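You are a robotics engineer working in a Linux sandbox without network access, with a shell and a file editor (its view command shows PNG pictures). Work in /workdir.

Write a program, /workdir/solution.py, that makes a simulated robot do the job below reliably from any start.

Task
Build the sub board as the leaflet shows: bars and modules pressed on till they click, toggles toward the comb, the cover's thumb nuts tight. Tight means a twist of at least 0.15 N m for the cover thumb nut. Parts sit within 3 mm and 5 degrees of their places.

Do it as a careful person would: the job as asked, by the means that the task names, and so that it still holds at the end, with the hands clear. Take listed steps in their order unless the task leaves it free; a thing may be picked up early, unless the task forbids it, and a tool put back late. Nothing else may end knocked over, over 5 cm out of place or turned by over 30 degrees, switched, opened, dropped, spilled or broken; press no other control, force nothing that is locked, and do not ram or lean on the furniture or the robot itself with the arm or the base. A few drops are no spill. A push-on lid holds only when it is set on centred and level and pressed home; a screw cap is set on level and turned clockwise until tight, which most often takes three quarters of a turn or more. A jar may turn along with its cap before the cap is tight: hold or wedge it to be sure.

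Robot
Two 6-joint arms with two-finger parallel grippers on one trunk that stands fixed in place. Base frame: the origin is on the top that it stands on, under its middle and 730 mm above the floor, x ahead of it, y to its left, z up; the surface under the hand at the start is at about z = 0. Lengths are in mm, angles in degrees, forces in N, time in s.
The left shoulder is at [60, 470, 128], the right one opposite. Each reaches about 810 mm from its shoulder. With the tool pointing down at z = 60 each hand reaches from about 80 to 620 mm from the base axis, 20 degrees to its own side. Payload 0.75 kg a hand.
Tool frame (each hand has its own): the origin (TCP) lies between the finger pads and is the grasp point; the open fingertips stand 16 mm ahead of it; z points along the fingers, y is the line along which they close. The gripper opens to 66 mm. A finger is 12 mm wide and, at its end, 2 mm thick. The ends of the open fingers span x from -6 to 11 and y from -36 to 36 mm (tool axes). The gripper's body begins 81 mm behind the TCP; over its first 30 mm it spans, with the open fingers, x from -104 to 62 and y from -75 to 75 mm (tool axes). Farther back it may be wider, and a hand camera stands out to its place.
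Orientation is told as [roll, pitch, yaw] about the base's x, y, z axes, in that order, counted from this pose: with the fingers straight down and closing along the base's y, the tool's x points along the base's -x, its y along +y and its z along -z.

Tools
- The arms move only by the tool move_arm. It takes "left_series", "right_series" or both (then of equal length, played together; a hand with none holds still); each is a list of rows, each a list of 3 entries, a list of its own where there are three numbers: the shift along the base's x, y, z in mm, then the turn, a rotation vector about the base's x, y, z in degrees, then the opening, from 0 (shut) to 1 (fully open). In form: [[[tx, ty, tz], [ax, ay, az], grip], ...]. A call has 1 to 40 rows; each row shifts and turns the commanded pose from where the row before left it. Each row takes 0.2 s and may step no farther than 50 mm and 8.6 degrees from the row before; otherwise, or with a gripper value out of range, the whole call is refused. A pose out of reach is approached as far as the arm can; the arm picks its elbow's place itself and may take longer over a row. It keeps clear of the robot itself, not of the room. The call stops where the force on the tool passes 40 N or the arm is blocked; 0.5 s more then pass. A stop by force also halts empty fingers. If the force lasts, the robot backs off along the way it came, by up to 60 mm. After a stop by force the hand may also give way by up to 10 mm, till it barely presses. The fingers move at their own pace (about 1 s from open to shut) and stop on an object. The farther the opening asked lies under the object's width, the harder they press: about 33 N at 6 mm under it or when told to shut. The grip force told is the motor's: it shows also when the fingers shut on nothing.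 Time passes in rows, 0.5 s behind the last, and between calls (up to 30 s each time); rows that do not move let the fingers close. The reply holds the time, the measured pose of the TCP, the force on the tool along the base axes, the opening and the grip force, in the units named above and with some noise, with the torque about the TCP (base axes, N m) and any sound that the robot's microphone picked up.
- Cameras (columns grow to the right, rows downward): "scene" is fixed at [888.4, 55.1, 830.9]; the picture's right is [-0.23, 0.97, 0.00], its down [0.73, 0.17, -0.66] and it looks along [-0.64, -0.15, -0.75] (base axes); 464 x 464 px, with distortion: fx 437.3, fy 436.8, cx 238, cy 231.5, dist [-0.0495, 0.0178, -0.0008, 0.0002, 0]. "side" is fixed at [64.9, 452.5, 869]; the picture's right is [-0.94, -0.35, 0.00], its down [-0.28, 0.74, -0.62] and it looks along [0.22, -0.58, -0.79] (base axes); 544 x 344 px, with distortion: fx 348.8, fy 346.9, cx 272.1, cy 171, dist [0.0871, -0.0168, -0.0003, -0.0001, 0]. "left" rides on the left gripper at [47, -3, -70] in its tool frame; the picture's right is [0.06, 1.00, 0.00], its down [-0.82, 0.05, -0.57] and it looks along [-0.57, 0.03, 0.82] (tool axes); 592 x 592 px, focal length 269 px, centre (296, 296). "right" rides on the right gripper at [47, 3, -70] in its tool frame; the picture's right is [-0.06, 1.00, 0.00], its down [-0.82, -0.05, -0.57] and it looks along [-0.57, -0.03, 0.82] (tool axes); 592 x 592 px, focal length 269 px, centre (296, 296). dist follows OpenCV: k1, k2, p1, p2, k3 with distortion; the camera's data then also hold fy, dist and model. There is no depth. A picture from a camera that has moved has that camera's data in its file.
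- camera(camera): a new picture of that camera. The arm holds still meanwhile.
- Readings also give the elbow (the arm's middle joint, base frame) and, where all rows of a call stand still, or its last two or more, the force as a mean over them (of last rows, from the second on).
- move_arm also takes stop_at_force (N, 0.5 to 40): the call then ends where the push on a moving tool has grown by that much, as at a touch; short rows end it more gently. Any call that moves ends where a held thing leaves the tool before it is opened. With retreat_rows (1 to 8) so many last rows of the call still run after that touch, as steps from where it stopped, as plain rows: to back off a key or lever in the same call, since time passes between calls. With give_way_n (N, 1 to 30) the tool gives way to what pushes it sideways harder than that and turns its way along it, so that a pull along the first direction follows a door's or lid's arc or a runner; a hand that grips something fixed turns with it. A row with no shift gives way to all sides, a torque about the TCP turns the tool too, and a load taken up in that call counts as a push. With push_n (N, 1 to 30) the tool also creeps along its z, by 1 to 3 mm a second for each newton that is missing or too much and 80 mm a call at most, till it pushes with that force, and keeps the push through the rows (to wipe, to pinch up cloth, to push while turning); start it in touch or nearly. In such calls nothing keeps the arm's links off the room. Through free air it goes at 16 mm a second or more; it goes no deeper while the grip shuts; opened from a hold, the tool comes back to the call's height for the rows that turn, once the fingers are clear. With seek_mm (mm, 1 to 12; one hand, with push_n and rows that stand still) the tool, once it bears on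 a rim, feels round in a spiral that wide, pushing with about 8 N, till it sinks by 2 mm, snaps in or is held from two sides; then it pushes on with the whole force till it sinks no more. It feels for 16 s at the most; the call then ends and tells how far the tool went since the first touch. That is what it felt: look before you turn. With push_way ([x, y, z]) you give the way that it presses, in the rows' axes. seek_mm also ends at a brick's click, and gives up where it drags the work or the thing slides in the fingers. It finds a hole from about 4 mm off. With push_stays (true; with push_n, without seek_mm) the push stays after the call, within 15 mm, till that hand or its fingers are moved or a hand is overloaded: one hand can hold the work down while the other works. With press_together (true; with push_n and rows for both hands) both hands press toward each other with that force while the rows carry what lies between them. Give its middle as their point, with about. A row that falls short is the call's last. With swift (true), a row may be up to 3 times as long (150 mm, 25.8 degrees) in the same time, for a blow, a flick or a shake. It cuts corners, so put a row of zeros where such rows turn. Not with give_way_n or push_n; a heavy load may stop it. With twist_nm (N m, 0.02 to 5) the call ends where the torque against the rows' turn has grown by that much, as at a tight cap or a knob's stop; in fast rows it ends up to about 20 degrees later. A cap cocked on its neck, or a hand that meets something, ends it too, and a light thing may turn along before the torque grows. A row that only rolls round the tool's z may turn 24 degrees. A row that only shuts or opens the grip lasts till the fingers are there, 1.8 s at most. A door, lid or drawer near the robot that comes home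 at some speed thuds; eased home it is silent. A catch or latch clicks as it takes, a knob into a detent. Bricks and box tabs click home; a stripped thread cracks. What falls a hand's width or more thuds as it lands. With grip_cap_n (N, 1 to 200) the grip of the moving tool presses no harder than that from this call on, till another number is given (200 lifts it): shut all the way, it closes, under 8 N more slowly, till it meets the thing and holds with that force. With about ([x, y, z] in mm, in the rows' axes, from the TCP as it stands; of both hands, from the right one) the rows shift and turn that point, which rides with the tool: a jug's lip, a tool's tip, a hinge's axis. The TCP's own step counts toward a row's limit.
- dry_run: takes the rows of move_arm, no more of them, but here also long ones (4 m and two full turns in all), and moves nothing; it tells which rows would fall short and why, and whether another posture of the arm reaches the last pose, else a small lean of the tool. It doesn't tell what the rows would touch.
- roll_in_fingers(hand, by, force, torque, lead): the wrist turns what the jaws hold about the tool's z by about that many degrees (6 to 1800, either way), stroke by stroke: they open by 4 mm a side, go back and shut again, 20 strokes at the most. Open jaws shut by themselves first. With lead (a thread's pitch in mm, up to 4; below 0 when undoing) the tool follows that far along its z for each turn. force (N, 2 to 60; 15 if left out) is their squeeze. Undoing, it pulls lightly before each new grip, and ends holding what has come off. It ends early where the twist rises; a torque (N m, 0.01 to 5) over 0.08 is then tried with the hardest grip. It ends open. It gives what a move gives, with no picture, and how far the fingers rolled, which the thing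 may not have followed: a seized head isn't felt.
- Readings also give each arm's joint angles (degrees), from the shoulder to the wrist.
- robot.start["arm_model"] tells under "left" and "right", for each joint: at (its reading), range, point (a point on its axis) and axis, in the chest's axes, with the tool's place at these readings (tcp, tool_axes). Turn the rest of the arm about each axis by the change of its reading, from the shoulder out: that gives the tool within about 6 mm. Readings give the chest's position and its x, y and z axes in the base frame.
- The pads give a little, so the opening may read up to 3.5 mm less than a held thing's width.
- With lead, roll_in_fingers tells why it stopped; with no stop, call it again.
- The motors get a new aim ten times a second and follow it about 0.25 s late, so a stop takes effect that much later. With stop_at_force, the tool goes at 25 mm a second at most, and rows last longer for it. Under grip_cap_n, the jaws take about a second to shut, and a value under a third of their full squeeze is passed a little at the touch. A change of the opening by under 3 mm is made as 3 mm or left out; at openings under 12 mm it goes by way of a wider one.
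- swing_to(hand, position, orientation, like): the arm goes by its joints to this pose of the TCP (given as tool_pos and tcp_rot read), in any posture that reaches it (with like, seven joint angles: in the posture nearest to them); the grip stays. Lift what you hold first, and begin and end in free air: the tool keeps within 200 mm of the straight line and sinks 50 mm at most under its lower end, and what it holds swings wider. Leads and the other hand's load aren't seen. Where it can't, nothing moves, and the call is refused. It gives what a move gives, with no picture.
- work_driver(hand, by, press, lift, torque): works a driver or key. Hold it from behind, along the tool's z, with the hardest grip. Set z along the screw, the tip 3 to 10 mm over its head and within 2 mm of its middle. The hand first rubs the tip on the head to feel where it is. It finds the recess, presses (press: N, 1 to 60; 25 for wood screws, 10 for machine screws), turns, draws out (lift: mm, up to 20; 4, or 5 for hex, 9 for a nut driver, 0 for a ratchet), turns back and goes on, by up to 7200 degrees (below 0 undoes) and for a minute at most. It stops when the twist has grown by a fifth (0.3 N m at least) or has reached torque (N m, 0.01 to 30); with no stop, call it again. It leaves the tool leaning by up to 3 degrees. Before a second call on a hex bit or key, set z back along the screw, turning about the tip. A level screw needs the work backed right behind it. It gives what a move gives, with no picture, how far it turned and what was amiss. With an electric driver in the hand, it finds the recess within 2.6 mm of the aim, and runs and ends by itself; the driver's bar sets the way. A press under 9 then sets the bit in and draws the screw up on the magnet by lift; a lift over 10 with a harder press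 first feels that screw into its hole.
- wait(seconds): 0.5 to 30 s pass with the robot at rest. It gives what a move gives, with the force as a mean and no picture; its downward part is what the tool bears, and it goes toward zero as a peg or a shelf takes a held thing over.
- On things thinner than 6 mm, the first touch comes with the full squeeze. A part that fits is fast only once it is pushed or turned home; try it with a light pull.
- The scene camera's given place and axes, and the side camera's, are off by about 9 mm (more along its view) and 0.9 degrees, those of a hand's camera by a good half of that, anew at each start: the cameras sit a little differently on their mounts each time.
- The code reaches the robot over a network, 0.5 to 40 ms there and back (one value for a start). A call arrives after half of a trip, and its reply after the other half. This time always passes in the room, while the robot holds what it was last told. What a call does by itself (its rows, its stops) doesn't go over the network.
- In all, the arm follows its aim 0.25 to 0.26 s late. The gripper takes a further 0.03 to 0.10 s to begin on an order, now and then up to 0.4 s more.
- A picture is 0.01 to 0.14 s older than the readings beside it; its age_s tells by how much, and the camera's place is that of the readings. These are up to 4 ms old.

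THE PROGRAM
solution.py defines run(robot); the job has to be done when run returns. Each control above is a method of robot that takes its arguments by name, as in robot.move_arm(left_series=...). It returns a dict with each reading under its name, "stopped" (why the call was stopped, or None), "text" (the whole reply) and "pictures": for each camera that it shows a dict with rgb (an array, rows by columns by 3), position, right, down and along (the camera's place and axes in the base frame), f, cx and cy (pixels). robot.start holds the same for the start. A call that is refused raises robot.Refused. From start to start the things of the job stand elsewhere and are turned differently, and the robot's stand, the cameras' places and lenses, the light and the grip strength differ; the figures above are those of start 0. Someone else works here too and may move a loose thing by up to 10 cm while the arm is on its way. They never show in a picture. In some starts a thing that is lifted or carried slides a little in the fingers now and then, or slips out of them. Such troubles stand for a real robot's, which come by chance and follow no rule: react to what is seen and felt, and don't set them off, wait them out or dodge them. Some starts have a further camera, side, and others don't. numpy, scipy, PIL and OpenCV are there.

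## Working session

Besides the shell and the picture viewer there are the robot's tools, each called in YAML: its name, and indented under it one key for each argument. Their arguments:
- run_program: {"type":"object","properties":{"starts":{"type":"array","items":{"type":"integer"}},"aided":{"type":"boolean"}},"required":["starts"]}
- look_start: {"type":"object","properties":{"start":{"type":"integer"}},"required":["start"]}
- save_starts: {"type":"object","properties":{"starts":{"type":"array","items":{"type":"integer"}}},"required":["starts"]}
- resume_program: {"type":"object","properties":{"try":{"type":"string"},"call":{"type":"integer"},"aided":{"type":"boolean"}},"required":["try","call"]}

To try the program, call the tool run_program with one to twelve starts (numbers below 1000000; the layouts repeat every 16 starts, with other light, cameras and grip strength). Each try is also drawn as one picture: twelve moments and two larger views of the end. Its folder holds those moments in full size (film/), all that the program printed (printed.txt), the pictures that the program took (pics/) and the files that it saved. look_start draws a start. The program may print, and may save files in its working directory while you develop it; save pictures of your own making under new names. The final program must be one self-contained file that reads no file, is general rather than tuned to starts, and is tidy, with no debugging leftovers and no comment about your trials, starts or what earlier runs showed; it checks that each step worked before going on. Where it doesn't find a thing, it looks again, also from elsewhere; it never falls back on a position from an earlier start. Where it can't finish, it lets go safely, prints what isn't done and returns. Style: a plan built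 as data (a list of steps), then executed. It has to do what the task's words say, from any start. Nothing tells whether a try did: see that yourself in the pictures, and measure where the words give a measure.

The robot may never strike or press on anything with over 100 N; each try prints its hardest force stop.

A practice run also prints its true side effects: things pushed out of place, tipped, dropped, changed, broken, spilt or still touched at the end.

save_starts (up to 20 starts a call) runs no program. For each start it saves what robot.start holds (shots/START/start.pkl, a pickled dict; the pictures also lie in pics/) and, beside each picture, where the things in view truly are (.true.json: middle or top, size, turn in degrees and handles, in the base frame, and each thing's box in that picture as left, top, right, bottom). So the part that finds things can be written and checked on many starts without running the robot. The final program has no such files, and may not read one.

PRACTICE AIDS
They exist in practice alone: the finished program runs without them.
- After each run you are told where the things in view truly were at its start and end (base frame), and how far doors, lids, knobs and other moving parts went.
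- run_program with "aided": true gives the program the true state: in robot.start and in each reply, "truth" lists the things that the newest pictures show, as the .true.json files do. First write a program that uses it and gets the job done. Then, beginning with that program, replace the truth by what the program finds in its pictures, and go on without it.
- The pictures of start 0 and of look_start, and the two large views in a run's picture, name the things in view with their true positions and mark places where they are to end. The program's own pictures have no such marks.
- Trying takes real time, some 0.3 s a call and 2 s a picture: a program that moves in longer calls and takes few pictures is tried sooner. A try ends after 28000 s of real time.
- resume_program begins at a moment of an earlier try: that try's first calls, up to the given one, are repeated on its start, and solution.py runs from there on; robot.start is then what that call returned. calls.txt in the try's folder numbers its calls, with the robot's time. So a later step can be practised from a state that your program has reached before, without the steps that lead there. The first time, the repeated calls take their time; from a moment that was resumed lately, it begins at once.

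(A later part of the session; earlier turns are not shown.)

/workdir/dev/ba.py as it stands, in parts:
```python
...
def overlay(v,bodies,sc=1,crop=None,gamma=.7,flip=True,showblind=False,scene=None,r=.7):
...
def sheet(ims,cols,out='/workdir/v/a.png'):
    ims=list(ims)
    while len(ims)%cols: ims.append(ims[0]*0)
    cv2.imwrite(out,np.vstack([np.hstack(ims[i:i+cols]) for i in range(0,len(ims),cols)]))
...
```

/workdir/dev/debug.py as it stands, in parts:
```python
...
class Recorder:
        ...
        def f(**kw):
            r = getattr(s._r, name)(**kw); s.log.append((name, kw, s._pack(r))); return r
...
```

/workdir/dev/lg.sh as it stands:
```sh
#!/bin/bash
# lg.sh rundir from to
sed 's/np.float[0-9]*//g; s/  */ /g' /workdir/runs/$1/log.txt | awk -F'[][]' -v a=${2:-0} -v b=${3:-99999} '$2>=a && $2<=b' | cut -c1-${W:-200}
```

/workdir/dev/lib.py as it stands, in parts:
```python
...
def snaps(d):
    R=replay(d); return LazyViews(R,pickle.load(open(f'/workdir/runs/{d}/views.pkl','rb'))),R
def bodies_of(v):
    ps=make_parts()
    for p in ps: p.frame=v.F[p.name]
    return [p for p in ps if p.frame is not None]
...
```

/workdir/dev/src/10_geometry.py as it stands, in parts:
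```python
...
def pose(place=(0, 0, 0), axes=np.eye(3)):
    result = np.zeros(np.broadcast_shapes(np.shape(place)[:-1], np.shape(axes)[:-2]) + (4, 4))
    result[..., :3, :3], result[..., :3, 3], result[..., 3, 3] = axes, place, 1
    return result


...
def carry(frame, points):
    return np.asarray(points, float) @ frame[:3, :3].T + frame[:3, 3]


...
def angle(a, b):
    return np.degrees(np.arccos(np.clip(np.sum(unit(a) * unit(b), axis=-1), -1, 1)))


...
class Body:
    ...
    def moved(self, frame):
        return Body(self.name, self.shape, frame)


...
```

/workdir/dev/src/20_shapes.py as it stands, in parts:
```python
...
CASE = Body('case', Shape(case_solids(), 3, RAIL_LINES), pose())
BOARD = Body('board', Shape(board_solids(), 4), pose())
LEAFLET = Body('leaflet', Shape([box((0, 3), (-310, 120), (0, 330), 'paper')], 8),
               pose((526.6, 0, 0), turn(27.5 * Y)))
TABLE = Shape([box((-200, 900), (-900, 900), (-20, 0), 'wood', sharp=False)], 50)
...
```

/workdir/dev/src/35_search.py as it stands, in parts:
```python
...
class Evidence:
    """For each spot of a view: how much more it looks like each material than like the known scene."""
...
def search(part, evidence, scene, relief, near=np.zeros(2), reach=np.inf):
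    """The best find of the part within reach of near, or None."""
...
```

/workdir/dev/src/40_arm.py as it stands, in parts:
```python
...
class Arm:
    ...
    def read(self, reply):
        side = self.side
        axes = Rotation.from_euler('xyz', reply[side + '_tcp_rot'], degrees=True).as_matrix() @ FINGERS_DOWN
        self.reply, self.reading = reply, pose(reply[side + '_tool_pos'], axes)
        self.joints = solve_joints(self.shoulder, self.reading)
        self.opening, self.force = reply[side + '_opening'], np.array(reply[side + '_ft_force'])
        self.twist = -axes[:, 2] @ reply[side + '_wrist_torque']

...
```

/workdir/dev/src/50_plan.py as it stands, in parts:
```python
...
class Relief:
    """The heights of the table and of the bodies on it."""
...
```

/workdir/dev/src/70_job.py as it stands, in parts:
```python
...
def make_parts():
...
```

```bash
cd /workdir/dev; cat > z14.py <<'E'
from lib import *
V,R=snaps('021_start1')
ids=[i for i in V if 730<i<760]
print(ids,[V[i].more[-1] for i in ids])
ims=[cv2.resize(overlay(V[i],[CASE,BOARD],1,scene=[CASE,BOARD],r=.6),(440,440)) for i in ids[:9]]
sheet(ims,3)
E
python3 z14.py; grep -n "class Part" -A28 src/*.py
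```

```text
[732, 734, 736, 738, 740, 742, 744, 746, 748, 750, 752, 754, 756, 758] [True, True, True, True, True, True, True, True, True, True, True, True, True, True]
src/20_shapes.py:142:class Part(Body):
src/20_shapes.py-143-    """A part of the job. frame is None while its place is unknown; seat is the leg that has put it in.
src/20_shapes.py-144-
src/20_shapes.py-145-    certainty is how much the looks so far speak against its lying the other way up."""
src/20_shapes.py-146-
src/20_shapes.py-147-    def __init__(self, name, kind, nest=None):
src/20_shapes.py-148-        super().__init__(name, kind.shape)
src/20_shapes.py-149-        self.kind, self.seat, self.last_seen, self.certainty = kind, None, None, 0.0
src/20_shapes.py-150-        self.nest = None if nest is None else pose(nest)
src/20_shapes.py-151-
src/20_shapes.py-152-    def lose(self, near):
src/20_shapes.py-153-        self.frame, self.last_seen, self.certainty = None, near, 0.0
src/20_shapes.py-154-
src/20_shapes.py-155-
src/20_shapes.py-156-# ----------------------------------------------------------------------------------------------
src/20_shapes.py-157-# The gripper, in its tool frame. A finger's y counts from its inner face.
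src/20_shapes.py-158-# ----------------------------------------------------------------------------------------------
src/20_shapes.py-159-FULL_OPENING = 66.0
src/20_shapes.py-160-TIP, PAD_X, PAD_DEPTH = 16.0, 2.5, 5.0
src/20_shapes.py-161-FINGER_CORNERS = np.array([(-1.58, -0.16, 15.36), (8.19, 0.29, 16.64), (-26.99, 6.97, -53.9), (16.41, 20.33, -25.94),
src/20_shapes.py-162-                           (1.46, 2.0, -2.68), (-17.8, 7.39, -55.95), (18.53, 6.26, -39.66)])
src/20_shapes.py-163-FINGER_LINES = [(0, 2, 0.03, 0.95, 24, 1.0), (0, 1, 0.2, 0.8, 4, 1.0), (1, 3, 0.04, 0.85, 20, 1.0),
src/20_shapes.py-164-                (4, 5, 0.05, 0.9, 12, 0.4), (1, 6, 0.1, 0.9, 8, 0.15)]
src/20_shapes.py-165-FINGER_HULL = np.vstack([FINGER_CORNERS[:4], FINGER_CORNERS[:2] + 2.5 * Y,
src/20_shapes.py-166-                         [(19, 28, -41), (-29, 8, -62), (-22, 12, -75), (-22, 30, -75), (-7, 32, -60),
src/20_shapes.py-167-                          (27, 6, -58), (23, 32, -60)]])
src/20_shapes.py-168-HAND_BOXES = [box(48, 150, (-105, -78), 'black'), box((-104, -30), 50, (-135, -81), 'black'),
src/20_shapes.py-169-              box((24, 62), 36, (-100, -66), 'black'), box(60, 76, (-190, -105), 'black')]
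src/20_shapes.py-170-
```

View /workdir/v/a.png

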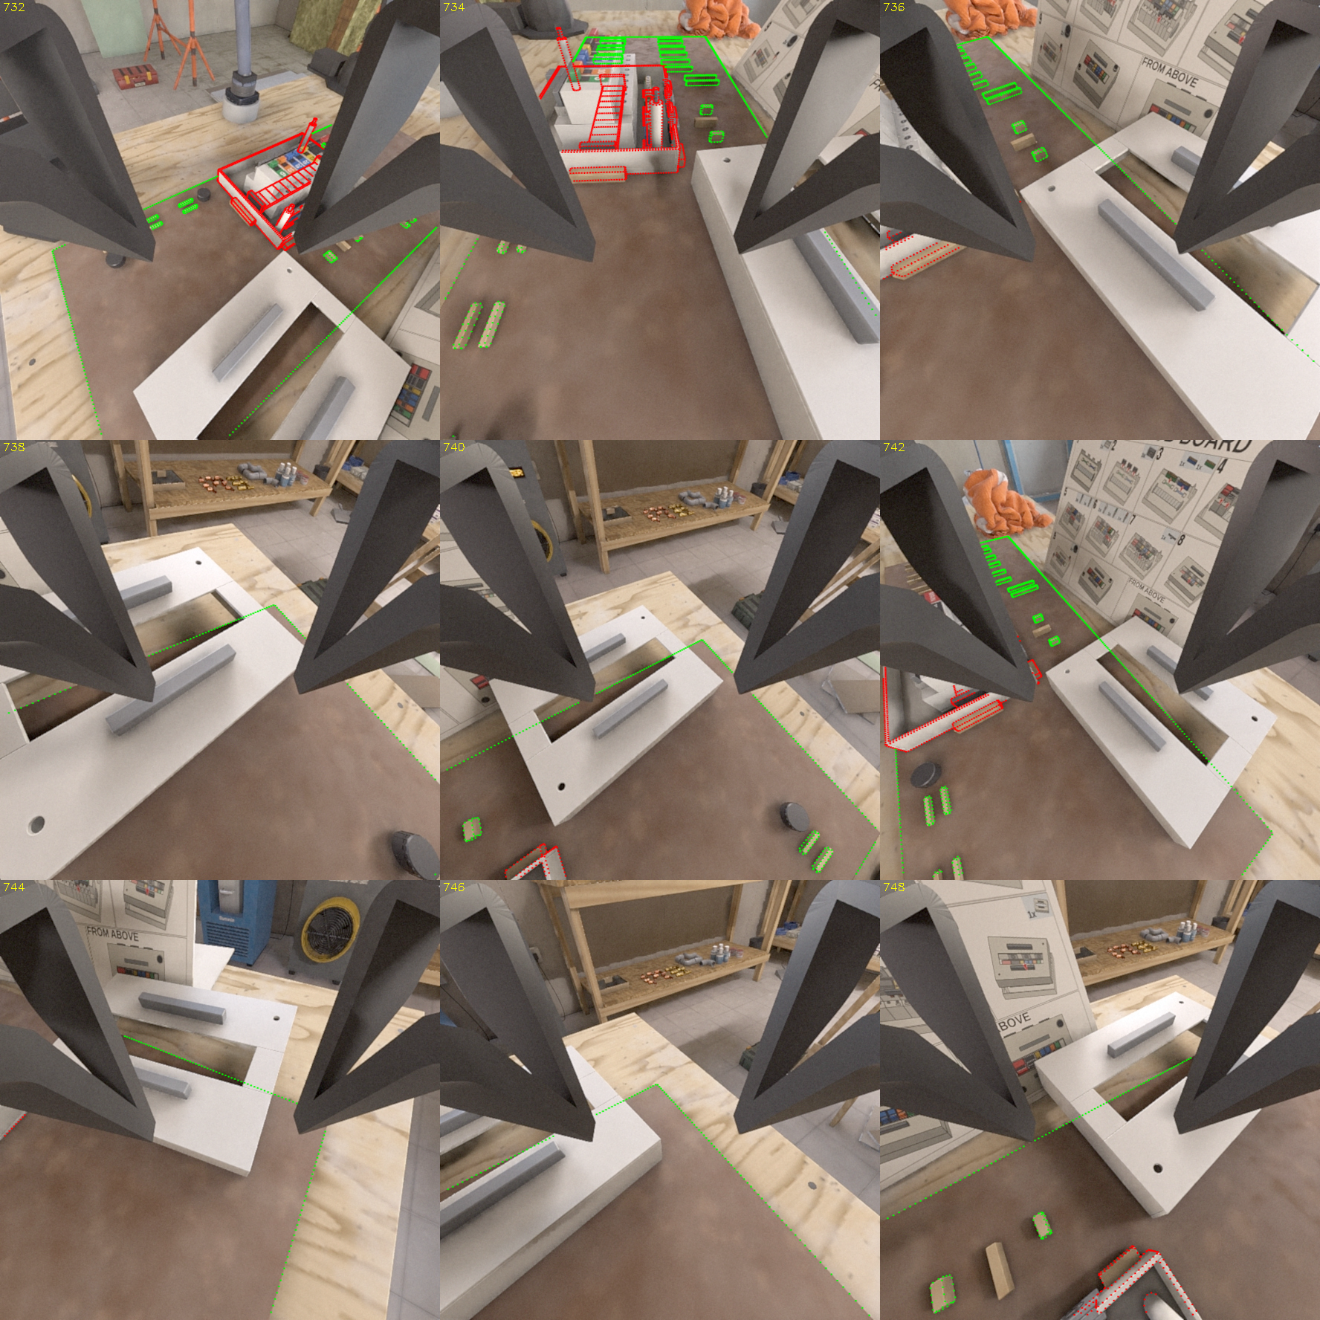

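```bash
cd /workdir/dev; cat > z15.py <<'E'
from lib import *
V,R=snaps('021_start1')
table=Body('table',TABLE,pose()); leaf=LEAFLET.moved(LEAFLET.frame)
for ids in ((736,738),(740,742),(744,746),(748,750),(734,)):
    vs=[V[i] for i in ids]; bs=[b for b in bodies_of(vs[0]) if 'sub board' not in b.name]
    cov=[p for p in make_parts() if 'sub board' in p.name][0]
    scene=[CASE,BOARD,leaf,table]+bs
    ev=[Evidence(v,scene) for v in vs]
    for rel in (Relief(scene),Relief([b for b in scene if b is not leaf])):
        t=time.time(); f=search(cov,ev,scene,rel)
        print(ids,f and (carry(f.frame,cov.shape.middle),round(f.fill,2),round(f.fit.score,2),angle(f.frame[:3,2],Z)),round(time.time()-t,1))
E
python3 z15.py
```

```text
(736, 738) None 1.4
(736, 738) (array([ 494.34, -333.74,   42.09]), np.float32(0.78), np.float64(0.81), np.float64(0.21365174968776934)) 1.0
(740, 742) None 1.5
(740, 742) (array([ 494.14, -333.53,   42.52]), np.float32(0.71), np.float64(0.88), np.float64(0.0735391480479982)) 0.8
(744, 746) None 1.0
(744, 746) (array([ 494.55, -334.25,   41.78]), np.float32(0.51), np.float64(0.79), np.float64(0.06328145869988183)) 1.0
(748, 750) None 1.2
(748, 750) (array([ 494.59, -333.43,   41.91]), np.float32(0.63), np.float64(0.85), np.float64(0.14127093065346302)) 0.8
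(734,) None 0.5
(734,) (array([ 493.82, -334.04,   41.8 ]), np.float64(0.57), np.float64(0.78), np.float64(0.21314543806830855)) 0.6
```

```bash
cd /workdir/dev; cat edit.py; W=210 ./lg.sh 022_start1012 700 775; awk 'length>120{print FILENAME": "FNR": "length}' src/*.py
```

```text
def edit(f, *pairs):
    s=open('/workdir/dev/src/'+f).read()
    for a,b in pairs:
        assert s.count(a)==1,(f,a,s.count(a))
        s=s.replace(a,b)
    open('/workdir/dev/src/'+f,'w').write(s)
[704] RESULT six amp breaker 0.75 0.76 [ 0.12 -0.44 -0.07 0.99 0.22 -0.09] []
[704] CHECKPOINT six amp breaker
[704] LEG blank module left [ 0. 1. 62.] False [447.9 37. 14.86] [120. -80. 0.] 14.97
[709] examine blank module [((0.86), (0.81))] 0.82 114.31 [ 0.06 0.01 -0.4 -0.07 0.05 -0.14]
[712] descent [ 0.81 -0.94 -0.06 0.33 -0. -0.01] [ 2.8 -1.1 1.9]
[713] grip 44.10 45.00 [ 0.62 -1.9 2.21 0.04 -0.1 -0.18] [ 0.2 0.88 -2.25 0.29 0.1 0.18]
[715] in hand blank module 0.81 0.83 [ 0.34 0.31 0.2 -0.08 0.17 -0.01] [ 0.45 0.38 0.33 -0.17 0.46 -0.04] 
[717] in hand blank module 0.61 0.62 [ 0.2 0.46 0.17 -0.05 -0.02 -0. ] [ 0.2 0.61 0.34 -0.15 0.04 0.03] 
[719] set down [-1.64 -0.09 -0.34 0.15 -0.1 -0.18] [ 0.6 -5.6 10.8]
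[722] LEG blank module right [ 0. -1. 62.] True [121.53 -80.05 0. ] [ 288. -174. 21.] 0.00
[727] examine blank module [((0.7), (0.8))] 0.80 131.49 [ 0.24 0.27 -0.53 0.26 0.27 0.51]
[730] descent [ 0.01 -0.27 -0.28 0.14 0.16 -0.06] [0.1 0.6 3.2]
[731] grip 44.10 45.00 [ 0.66 -0.7 1.3 -0.16 -0.05 -0.2 ] [-0.59 0.35 -1.58 0.3 0.21 0.14]
[733] in hand blank module 0.71 0.73 [-0.4 -0.44 0.13 0.13 0.17 0.1 ] [-0.35 -0.61 0.36 0.35 0.47 0.17] 
[735] in hand blank module 0.58 0.63 [-0.36 -0.37 0.11 0.09 0.23 0.18] [-0.19 -0.55 0.41 0.32 0.72 0.32] 
[736] SAID ['stopped in row 8 (right hand): the force on the tool passed its limit at 44 N (the readings are from after the stop); the commanded pose is now the measured one']
[738] MISHAP blank module it does not go in
[738] DETOUR [120. -80. 0.]
[740] in hand blank module 0.06 0.76 [ 0.64 0.02 0.03 -0.02 -0.04 0.03] [ 5.2 -0.25 -10.43 0.13 4.39 0.08] TAKEN
[742] set down [ 0.43 -0.31 0.18 -0.09 0.08 0.34] [0.4 0.8 6.3]
[745] LEG blank module right [ 0. -1. 62.] True [119.61 -79.61 0. ] [ 288. -174. 21.] 0.00
[749] examine blank module [((0.64), (0.8))] 0.81 131.26 [-0.12 0.1 -0.91 0.11 0.11 -0.24]
[752] descent [ 0.2 0.59 -1. 0.07 0.14 0.24] [1.4 1.5 3.1]
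[753] grip 44.10 45.00 [ 0.27 0.19 -0.47 -0.03 0.04 0.23] [-0.04 0.38 -0.53 0.1 0.1 0.01]
[755] in hand blank module 0.71 0.70 [-0.3 -0.26 0. 0.03 0.17 -0.11] [-0.25 -0.4 0.1 0.21 0.36 -0.23] 
[757] in hand blank module 0.59 0.60 [-0.3 -0.23 -0.02 0.02 0.16 -0.01] [-0.17 -0.39 0.15 0.2 0.51 -0.07] 
[759] in hand blank module 0.69 0.69 [-0.27 -0.18 0.01 -0. 0.18 -0.06] [-0.18 -0.28 0.14 0.1 0.49 -0.13] 
[766] lined up 6 [ 1. 0.45 2.11 0.14 -0.24 -0.14]
[767] sunk [ 0.68 0.85 -12.56 0.22 -0.06 -0.22] [1.2 1.5 3. ] False
[768] sunk [ 0.55 0.62 -7.93 -0.09 0.14 -0.08] [0.5 0.4 3.6] False
[769] sunk [ 0.15 0.9 -4.35 -0.1 0.14 0.08] [-0.3 -1. 7.2] False
[770] lowered [-0.11 0.62 -2.62 -0.3 0.23 0.05] [-0.5 -1.8 12.4]
[771] bear [-0.31 0.73 -1.82 -0.31 0.12 0.04] [-2.4 -2.4 14.3] False
[772] bear [-0.34 0.64 0.14 -0.02 -0.09 0.03] [-0.7 -3.2 11.2] True
[773] in hand blank module 0.68 0.70 [-0.87 -0.18 -0.19 -0.03 -0.11 -0.06] [-1.03 -0.19 -0.32 -0.07 -0.28 -0.16] 
[773] by vision [ 0.17 0.04 -0.25 0.34 0.09 -0.09] []
src/35_search.py: 92: 121
src/35_search.py: 253: 121
src/40_arm.py: 276: 125
src/50_plan.py: 113: 138
src/50_plan.py: 246: 125
src/60_bench.py: 105: 125
src/60_bench.py: 175: 155
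src/60_bench.py: 186: 122
src/60_bench.py: 222: 123
src/70_job.py: 72: 128
src/70_job.py: 96: 196
src/70_job.py: 119: 128
src/70_job.py: 131: 134
src/70_job.py: 138: 127
src/70_job.py: 141: 121
src/70_job.py: 143: 132
```

```bash
cd /workdir/dev; grep -n "Seating(80" src_old*/70_job.py; sed -n 76,141p src/20_shapes.py; for d in ../runs/02[12]_*; do echo $(basename $d) $(grep -c "passed its limit" $d/log.txt) $(grep MISHAP $d/log.txt | cut -c1-70 | head -8 | tr '\n' ';'); done
```

```text
src_old15/70_job.py:36:                         Seating(80, 5.2 if colour else 19.1, -3, 32, True, 2, ACROSS)))
src_old20/70_job.py:33:        seating = Seating(80, 5.2 if colour else 19.1, 3.8, -5 if colour and poles == 1 else -3 * bool(colour), 0, 32, True, 0)
src_old21/70_job.py:126:        seating = Seating(80, 5.2 if colour else 19.1, 4.8, -5 if colour and poles == 1 else -3 * bool(colour), 0, 32, True, 0)
src_old22/70_job.py:135:        seating = Seating(80, 5.2 if colour else 19.1, 4.8, -5 if colour and poles == 1 else -3 * bool(colour), 0, 32, True, 0)
def module(poles, colour=None, holes=()):
    width, shoulder = SLOT * poles - 0.5, 49.3 if colour else 39.3
    solids = [box(82, width, (5.3, shoulder), 'case'), box(44.8, width, (shoulder, 71.3), 'case')]
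    solids += [box(outward(0, side, 17.7, 23.3), width, (0, shoulder), 'case') for side in (1, -1)]
    if colour:
        solids += [box(40.6, width - 2.5, paint(71.3), colour),
                   box((-15.6, -8.1), width - 5.7, (71.3, 79), colour),
                   box((-8, 0.8), width - 6.2, paint(71.3 + PAINT), 'black')]
        solids += [rod(x, SLOT * (k - (poles - 1) / 2), 6.3, paint(shoulder), 'grey')
                   for x in (-27, 27) for k in range(poles)]
        solids += [box((-37, -32), around(y, 8.8), paint(shoulder), 'black') for y in holes]
    pinches = [Pinch((0, -1.0 * (poles == 1), 62), X, 45, 0, True), Pinch((0, 0, 58), Y, width, 3)]
    pinches += [Pinch((0, side * (width / 2 - 6), 64), X, 45, 8) for side in (1, -1)]
    pinches += [Pinch((x, 0, 26), Y, width, 4) for x in (-26, 26)]
    pinches += [Pinch((x, side * (width / 2 - 6), shoulder / 2), Z, shoulder, 6) for x in (-30, 30) for side in (1, -1)]
    rests = [(-Z, 0), (Y, 0), (-Y, 0), (X, None), (-X, None)]
    return Kind(Shape(solids, 2.5), rests, pinches, *((ONE_WAY, TWO_WAYS[1:]) if colour else (TWO_WAYS,)))


def bar(colour):
    solids = [box(13.3, 69, (0, 19.6), colour), box(6.7, 63.4, (19.6, 25.4), 'brass')]
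    solids += [rod(0, 9.04 * k, 5.1, paint(26.3), 'steel') for k in range(-3, 4)]
    pinches = [Pinch((0, 0, 13), X, 14, 0, True)] + [Pinch((0, y, 14), X, 14, 6) for y in (-22, 22)]
    pinches += [Pinch((x, y, 13), Z, 26, abs(y) / 6 + abs(x) - 2) for x in (-2, 2, -4.5, 4.5) for y in (0, -20, 20)]
    return Kind(Shape(solids, 2), [(-Z, 0), (X, 0), (Y, 3), (Z, None)], pinches, TWO_WAYS, [pose(9 * Y), pose(-9 * Y)])


def entry():
    solids = [box(outward(0, side, 2.2, 3.15), 35.3, (0.1, 22.4), 'grey') for side in (1, -1)]
    solids.append(box(4.4, 29, (3.2, 22.4), 'grey'))
    pinches = [Pinch((0, 0, 15), X, 11, 0, True), Pinch((0, 0, 11.5), X, 11, 1)]
    pinches += [Pinch((x, 0, 11.5), Y, 36, 1) for x in (-2.8, 2.8)]
    rings = [[(x, radius * np.cos(a), 11.8 + radius * np.sin(a)) for a in np.linspace(0, 2 * np.pi, count)]
             for x in (-5.6, 5.6) for radius, count in ((8.65, 37), (4.7, 21))]
    lines = [pair for ring in rings for pair in zip(ring, ring[1:])]
    return Kind(Shape(solids, 1.5, lines), [(-Z, 0), (X, 0), (Z, None), (Y, None)], pinches, TWO_WAYS)


def comb():
    solids = [box(5.9, 103.7, (9.5, 22.6), 'grey'), box((-21.8, -2.95), 19.8, (9.5, 22.6), 'grey')]
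    solids += [box(3, around(SLOT * (k - 2.5), 6.7), (0, 9.5), 'copper') for k in range(6)]
    rests = [(unit((-0.43, 0, -0.9)), 0), (X, 0), (Z, 0), (unit((-0.9, 0, -0.43)), None)]
    pinches = [Pinch((-12, 0, 18.5), Y, 20, 0, True), Pinch((-15, 0, 18.5), Y, 20, 1, True)]
    pinches += [Pinch((0, y, 17), X, 6, 4) for y in (-24, 24)] + [Pinch((-15, 0, 16), Z, 13, 4)]
    return Kind(Shape(solids, 2), rests, pinches, ONE_WAY)


def cover():
    top, solids = (39.5, 42.4), []
    for side in (1, -1):
        solids += [box(outward(0, side, 87, 3), 235, (0, top[1]), 'white'),
                   box(180, outward(0, side, 114.5, 3), (0, top[1]), 'white'),
                   box(outward(0, side, 23.2, 66.8), 235, top, 'white'),
                   box(180, outward(0, side, 91.3, 26.2), top, 'white'),
                   box(around(side * 46, 10), 99, (top[1], 54.6), 'steel'),
                   rod(side * 66, -side * 100, 6.8, paint(top[1]), 'dark')]
    return Kind(Shape(solids, 4), [(-Z, 0)], [Pinch((x, 0, 49.5), X, 10, 0, True) for x in (-46, 46)], TWO_WAYS)


def nut():
    solids = [rod(0, 0, 24.9, (4, 16), 'gloss'), rod(0, 0, 15.9, (PAINT, 4), 'gloss'), rod(0, 0, 5.5, paint(0), 'dark')]
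    pinches = [Pinch((0, 0, 10.5), X, 25, 0, True), Pinch((0, 0, 8.5), X, 25, 0.5)]
    rests = [(-Z, 0), (Y, 2), (Z, None), (unit((0, 0.66, -0.75)), None)]
    return Kind(Shape(solids, 1.5), rests, pinches, ANY_WAY)


021_start1 2 [722] MISHAP sub board cover it does not go in;
021_start10 0 [241] MISHAP neutral bar it slipped from the fingers;[1029] MISHAP cover thumb nut it has turned in the fingers;[1050] MISHAP cover thumb nut it has turned in the fingers;
021_start11 35 [140] MISHAP cable entry there is no way to take hold of it;[148] MISHAP cable entry there is no way to take hold of it;[206] MISHAP cable entry the fingers did not get hold of it;[217] MISHAP cable entry the fingers did not get hold of it;[1193] MISHAP cover thumb nut it does not sit in its place;[1206] MISHAP cover thumb nut it slipped from the fingers;[1307] MISHAP cover thumb nut it does not go in;[1313] MISHAP cover thumb nut the way is blocked;
021_start12 77 [142] MISHAP earth bar the fingers did not get hold of it;[766] MISHAP sub board cover it does not go in;[768] MISHAP sub board cover it slipped from the fingers;[1026] MISHAP cover thumb nut it does not sit in its place;[1039] MISHAP cover thumb nut it slipped from the fingers;[1136] MISHAP cover thumb nut it does not go in;[1142] MISHAP cover thumb nut the way is blocked;[1148] MISHAP cover thumb nut the way is blocked;
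021_start13 0 [546] MISHAP ten amp breaker it slipped from the fingers;
021_start15 0 [295] MISHAP earth leakage breaker it slipped from the fingers;[313] MISHAP earth leakage breaker the hand cannot get down there;[314] MISHAP earth leakage breaker it slipped from the fingers;[940] MISHAP cover thumb nut the fingers did not get hold of it;[951] MISHAP cover thumb nut the fingers did not get hold of it;[962] MISHAP cover thumb nut the fingers did not get hold of it;
021_start2 0 [459] MISHAP ten amp breaker it slipped from the fingers;[509] MISHAP six amp breaker it slipped from the fingers;
021_start7 3 [120] MISHAP cable entry the fingers did not get hold of it;[181] MISHAP earth bar the fingers did not get hold of it;[331] MISHAP main switch it slipped from the fingers;[557] MISHAP twenty amp breaker it slipped from the fingers;[839] MISHAP sub board cover it does not go in;[841] MISHAP sub board cover it slipped from the fingers;
022_start1008 0
022_start1009 0
022_start1011 0 [86] MISHAP cable entry the fingers did not get hold of it;
022_start1012 1 [312] MISHAP main switch it slipped from the fingers;[738] MISHAP blank module it does not go in;
022_start1014 0 [92] MISHAP cable entry the fingers did not get hold of it;[103] MISHAP cable entry the fingers did not get hold of it;[381] MISHAP earth leakage breaker the hand cannot get down there;[383] MISHAP earth leakage breaker it slipped from the fingers;[455] MISHAP twenty five amp breaker it slipped from the fingers;[475] MISHAP twenty five amp breaker it slipped from the fingers;
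022_start1016 0 [94] MISHAP cable entry the way is blocked;[102] MISHAP cable entry the way is blocked;[110] MISHAP cable entry the way is blocked;[117] MISHAP cable entry the way is blocked;[268] MISHAP neutral bar there is no way to take hold of it;[284] MISHAP neutral bar there is no way to take hold of it;
022_start1017 0
022_start1019 0 [127] MISHAP cable entry there is no way to take hold of it;[193] MISHAP cable entry the hand cannot get down there;[206] MISHAP cable entry there is no way to take hold of it;[444] MISHAP main switch it slipped from the fingers;[516] MISHAP earth leakage breaker the hand cannot get down there;[517] MISHAP earth leakage breaker it slipped from the fingers;[729] MISHAP ten amp breaker it slipped from the fingers;[745] MISHAP ten amp breaker it slipped from the fingers;
022_start1020 0 [930] MISHAP cover thumb nut the way is blocked;[938] MISHAP cover thumb nut the way is blocked;[946] MISHAP cover thumb nut the way is blocked;[954] MISHAP cover thumb nut the way is blocked;[962] MISHAP cover thumb nut the way is blocked;[970] MISHAP cover thumb nut the way is blocked;[978] MISHAP cover thumb nut the way is blocked;[986] MISHAP cover thumb nut the way is blocked;
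022_start1022 0
```

```bash
cd /workdir/dev; cat > z16.py <<'E'
from lib import *
for d in sorted(glob.glob('/workdir/runs/02[012]_*')):
    d=os.path.basename(d); L=open(f'/workdir/runs/{d}/log.txt').read().splitlines()
    k=[i for i,l in enumerate(L) if 'LEG blank module right' in l and 'True' in l]
    if not k: continue
    V,R=snaps(d); c0=int(L[k[0]].split(']')[0][1:])
    vs=[i for i in V if i>c0 and V.rows[i][0]=='blank module'][:3]
    out=[]
    for i in vs[1:]:
        f=V.rows[i][5]['blank module']; r=R[i][2] if 'right_ft_force' in R[i][2] else R[i-1][2]
        out.append((i,(f[:3,3]-(288,-174,21)).round(1),np.array(r['right_ft_force'])))
    print(d,*out)
E
python3 z16.py
```

```text
020_start0 (1439, array([ 1.5, -1.9, 92.5]), array([1.3, 1.7, 2.4])) (1441, array([ 1.1, -0.1, 31.4]), array([1.6, 0.4, 2.8]))
020_start3 (753, array([ 0.3,  0.8, 91.8]), array([0.4, 0.6, 3.1])) (755, array([ 1. , -0.2, 30.5]), array([1.5, 1.6, 2.7]))
020_start5 (710, array([ 1.2, -0.6, 91.8]), array([ 0.4, -0.6,  2.9])) (712, array([ 0.4, -0.3, 29.7]), array([0. , 0.6, 2.9]))
021_start1 (636, array([ 0.1,  0.5, 92.5]), array([1.2, 0.5, 4.4])) (638, array([ 2.3, -0.2, 29.3]), array([0.2, 0.5, 4.7]))
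021_start10 (704, array([ 2.9, -1. , 93.7]), array([5. , 8.3, 2.2])) (706, array([-0.5, -1. , 29.3]), array([1.7, 1.8, 4.8]))
021_start11 (908, array([ 0.6, -1.5, 93.2]), array([5.6, 8. , 1.9])) (910, array([-0.2, -0.5, 29.5]), array([0. , 0.3, 2.9]))
021_start12 (649, array([ 2.3,  0.4, 90.9]), array([-0.1,  0.9,  3.3])) (651, array([ 0.3,  0.4, 29.8]), array([0.5, 1.5, 4. ]))
021_start13 (669, array([ 3.5,  1.2, 96.4]), array([4.2, 6.9, 2.6])) (671, array([-1. , -0.3, 29.4]), array([0.7, 0.2, 3.8]))
021_start15 (643, array([ 0.4,  0.4, 91.5]), array([0.7, 1. , 3.4])) (645, array([-0.3, -0. , 29.4]), array([1.1, 1.4, 2.6]))
021_start2 (590, array([ 0.4, -0.7, 92.2]), array([0.7, 0.7, 3.4])) (592, array([ 0.5, -0.1, 29.4]), array([0.8, 0.2, 3.5]))
021_start7 (750, array([ 1.7, -2.8, 91. ]), array([0. , 0.1, 3.3])) (752, array([ 1.5, -0.6, 29.4]), array([0.2, 0.7, 2.9]))
022_start1008 (672, array([ 0.6, -1. , 90.2]), array([0.2, 0.7, 2.1])) (674, array([-1.2, -1.6, 28.5]), array([ 0.7, -0.9,  1.7]))
022_start1009 (606, array([ 0.1,  0.4, 90.9]), array([-0.5, -0.3,  3.3])) (608, array([-0.5,  0.3, 28.4]), array([1.2, 0.9, 3.6]))
022_start1011 (651, array([-1.6,  0.9, 90.5]), array([1.1, 0.8, 3.7])) (653, array([-0.5,  0.4, 29.9]), array([0.8, 0.8, 3.4]))
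022_start1012 (735, array([-0.3,  1.7, 91.1]), array([1.1, 0.7, 4.1])) (740, array([-169.8,   96.1,    9.3]), array([0.1, 1. , 2.8]))
022_start1014 (808, array([ 1. , -2.4, 92.4]), array([-0.7,  0.4,  3.2])) (810, array([ 0.8, -0.4, 30.5]), array([1.4, 1.7, 3.4]))
022_start1016 (720, array([ 1.1, -0.7, 90.7]), array([1.5, 1.3, 4.5])) (722, array([-0.4,  0.4, 31. ]), array([-0.5,  0.6,  3.5]))
022_start1019 (886, array([-2.9,  1.9, 93.7]), array([4.2, 7.7, 1.4])) (888, array([-1.5,  0.4, 29.3]), array([0.1, 1.3, 2.7]))
022_start1020 (626, array([ 3.4, -1.1, 91.9]), array([-0.3,  0.9,  2.5])) (628, array([ 1. ,  0.1, 29.3]), array([ 0.1, -0.4,  2.7]))
022_start1022 (656, array([ 2.8, -1.8, 90. ]), array([2.7, 2.5, 3.8])) (658, array([ 0.4,  0.2, 30. ]), array([0.8, 1.1, 4.2]))
```

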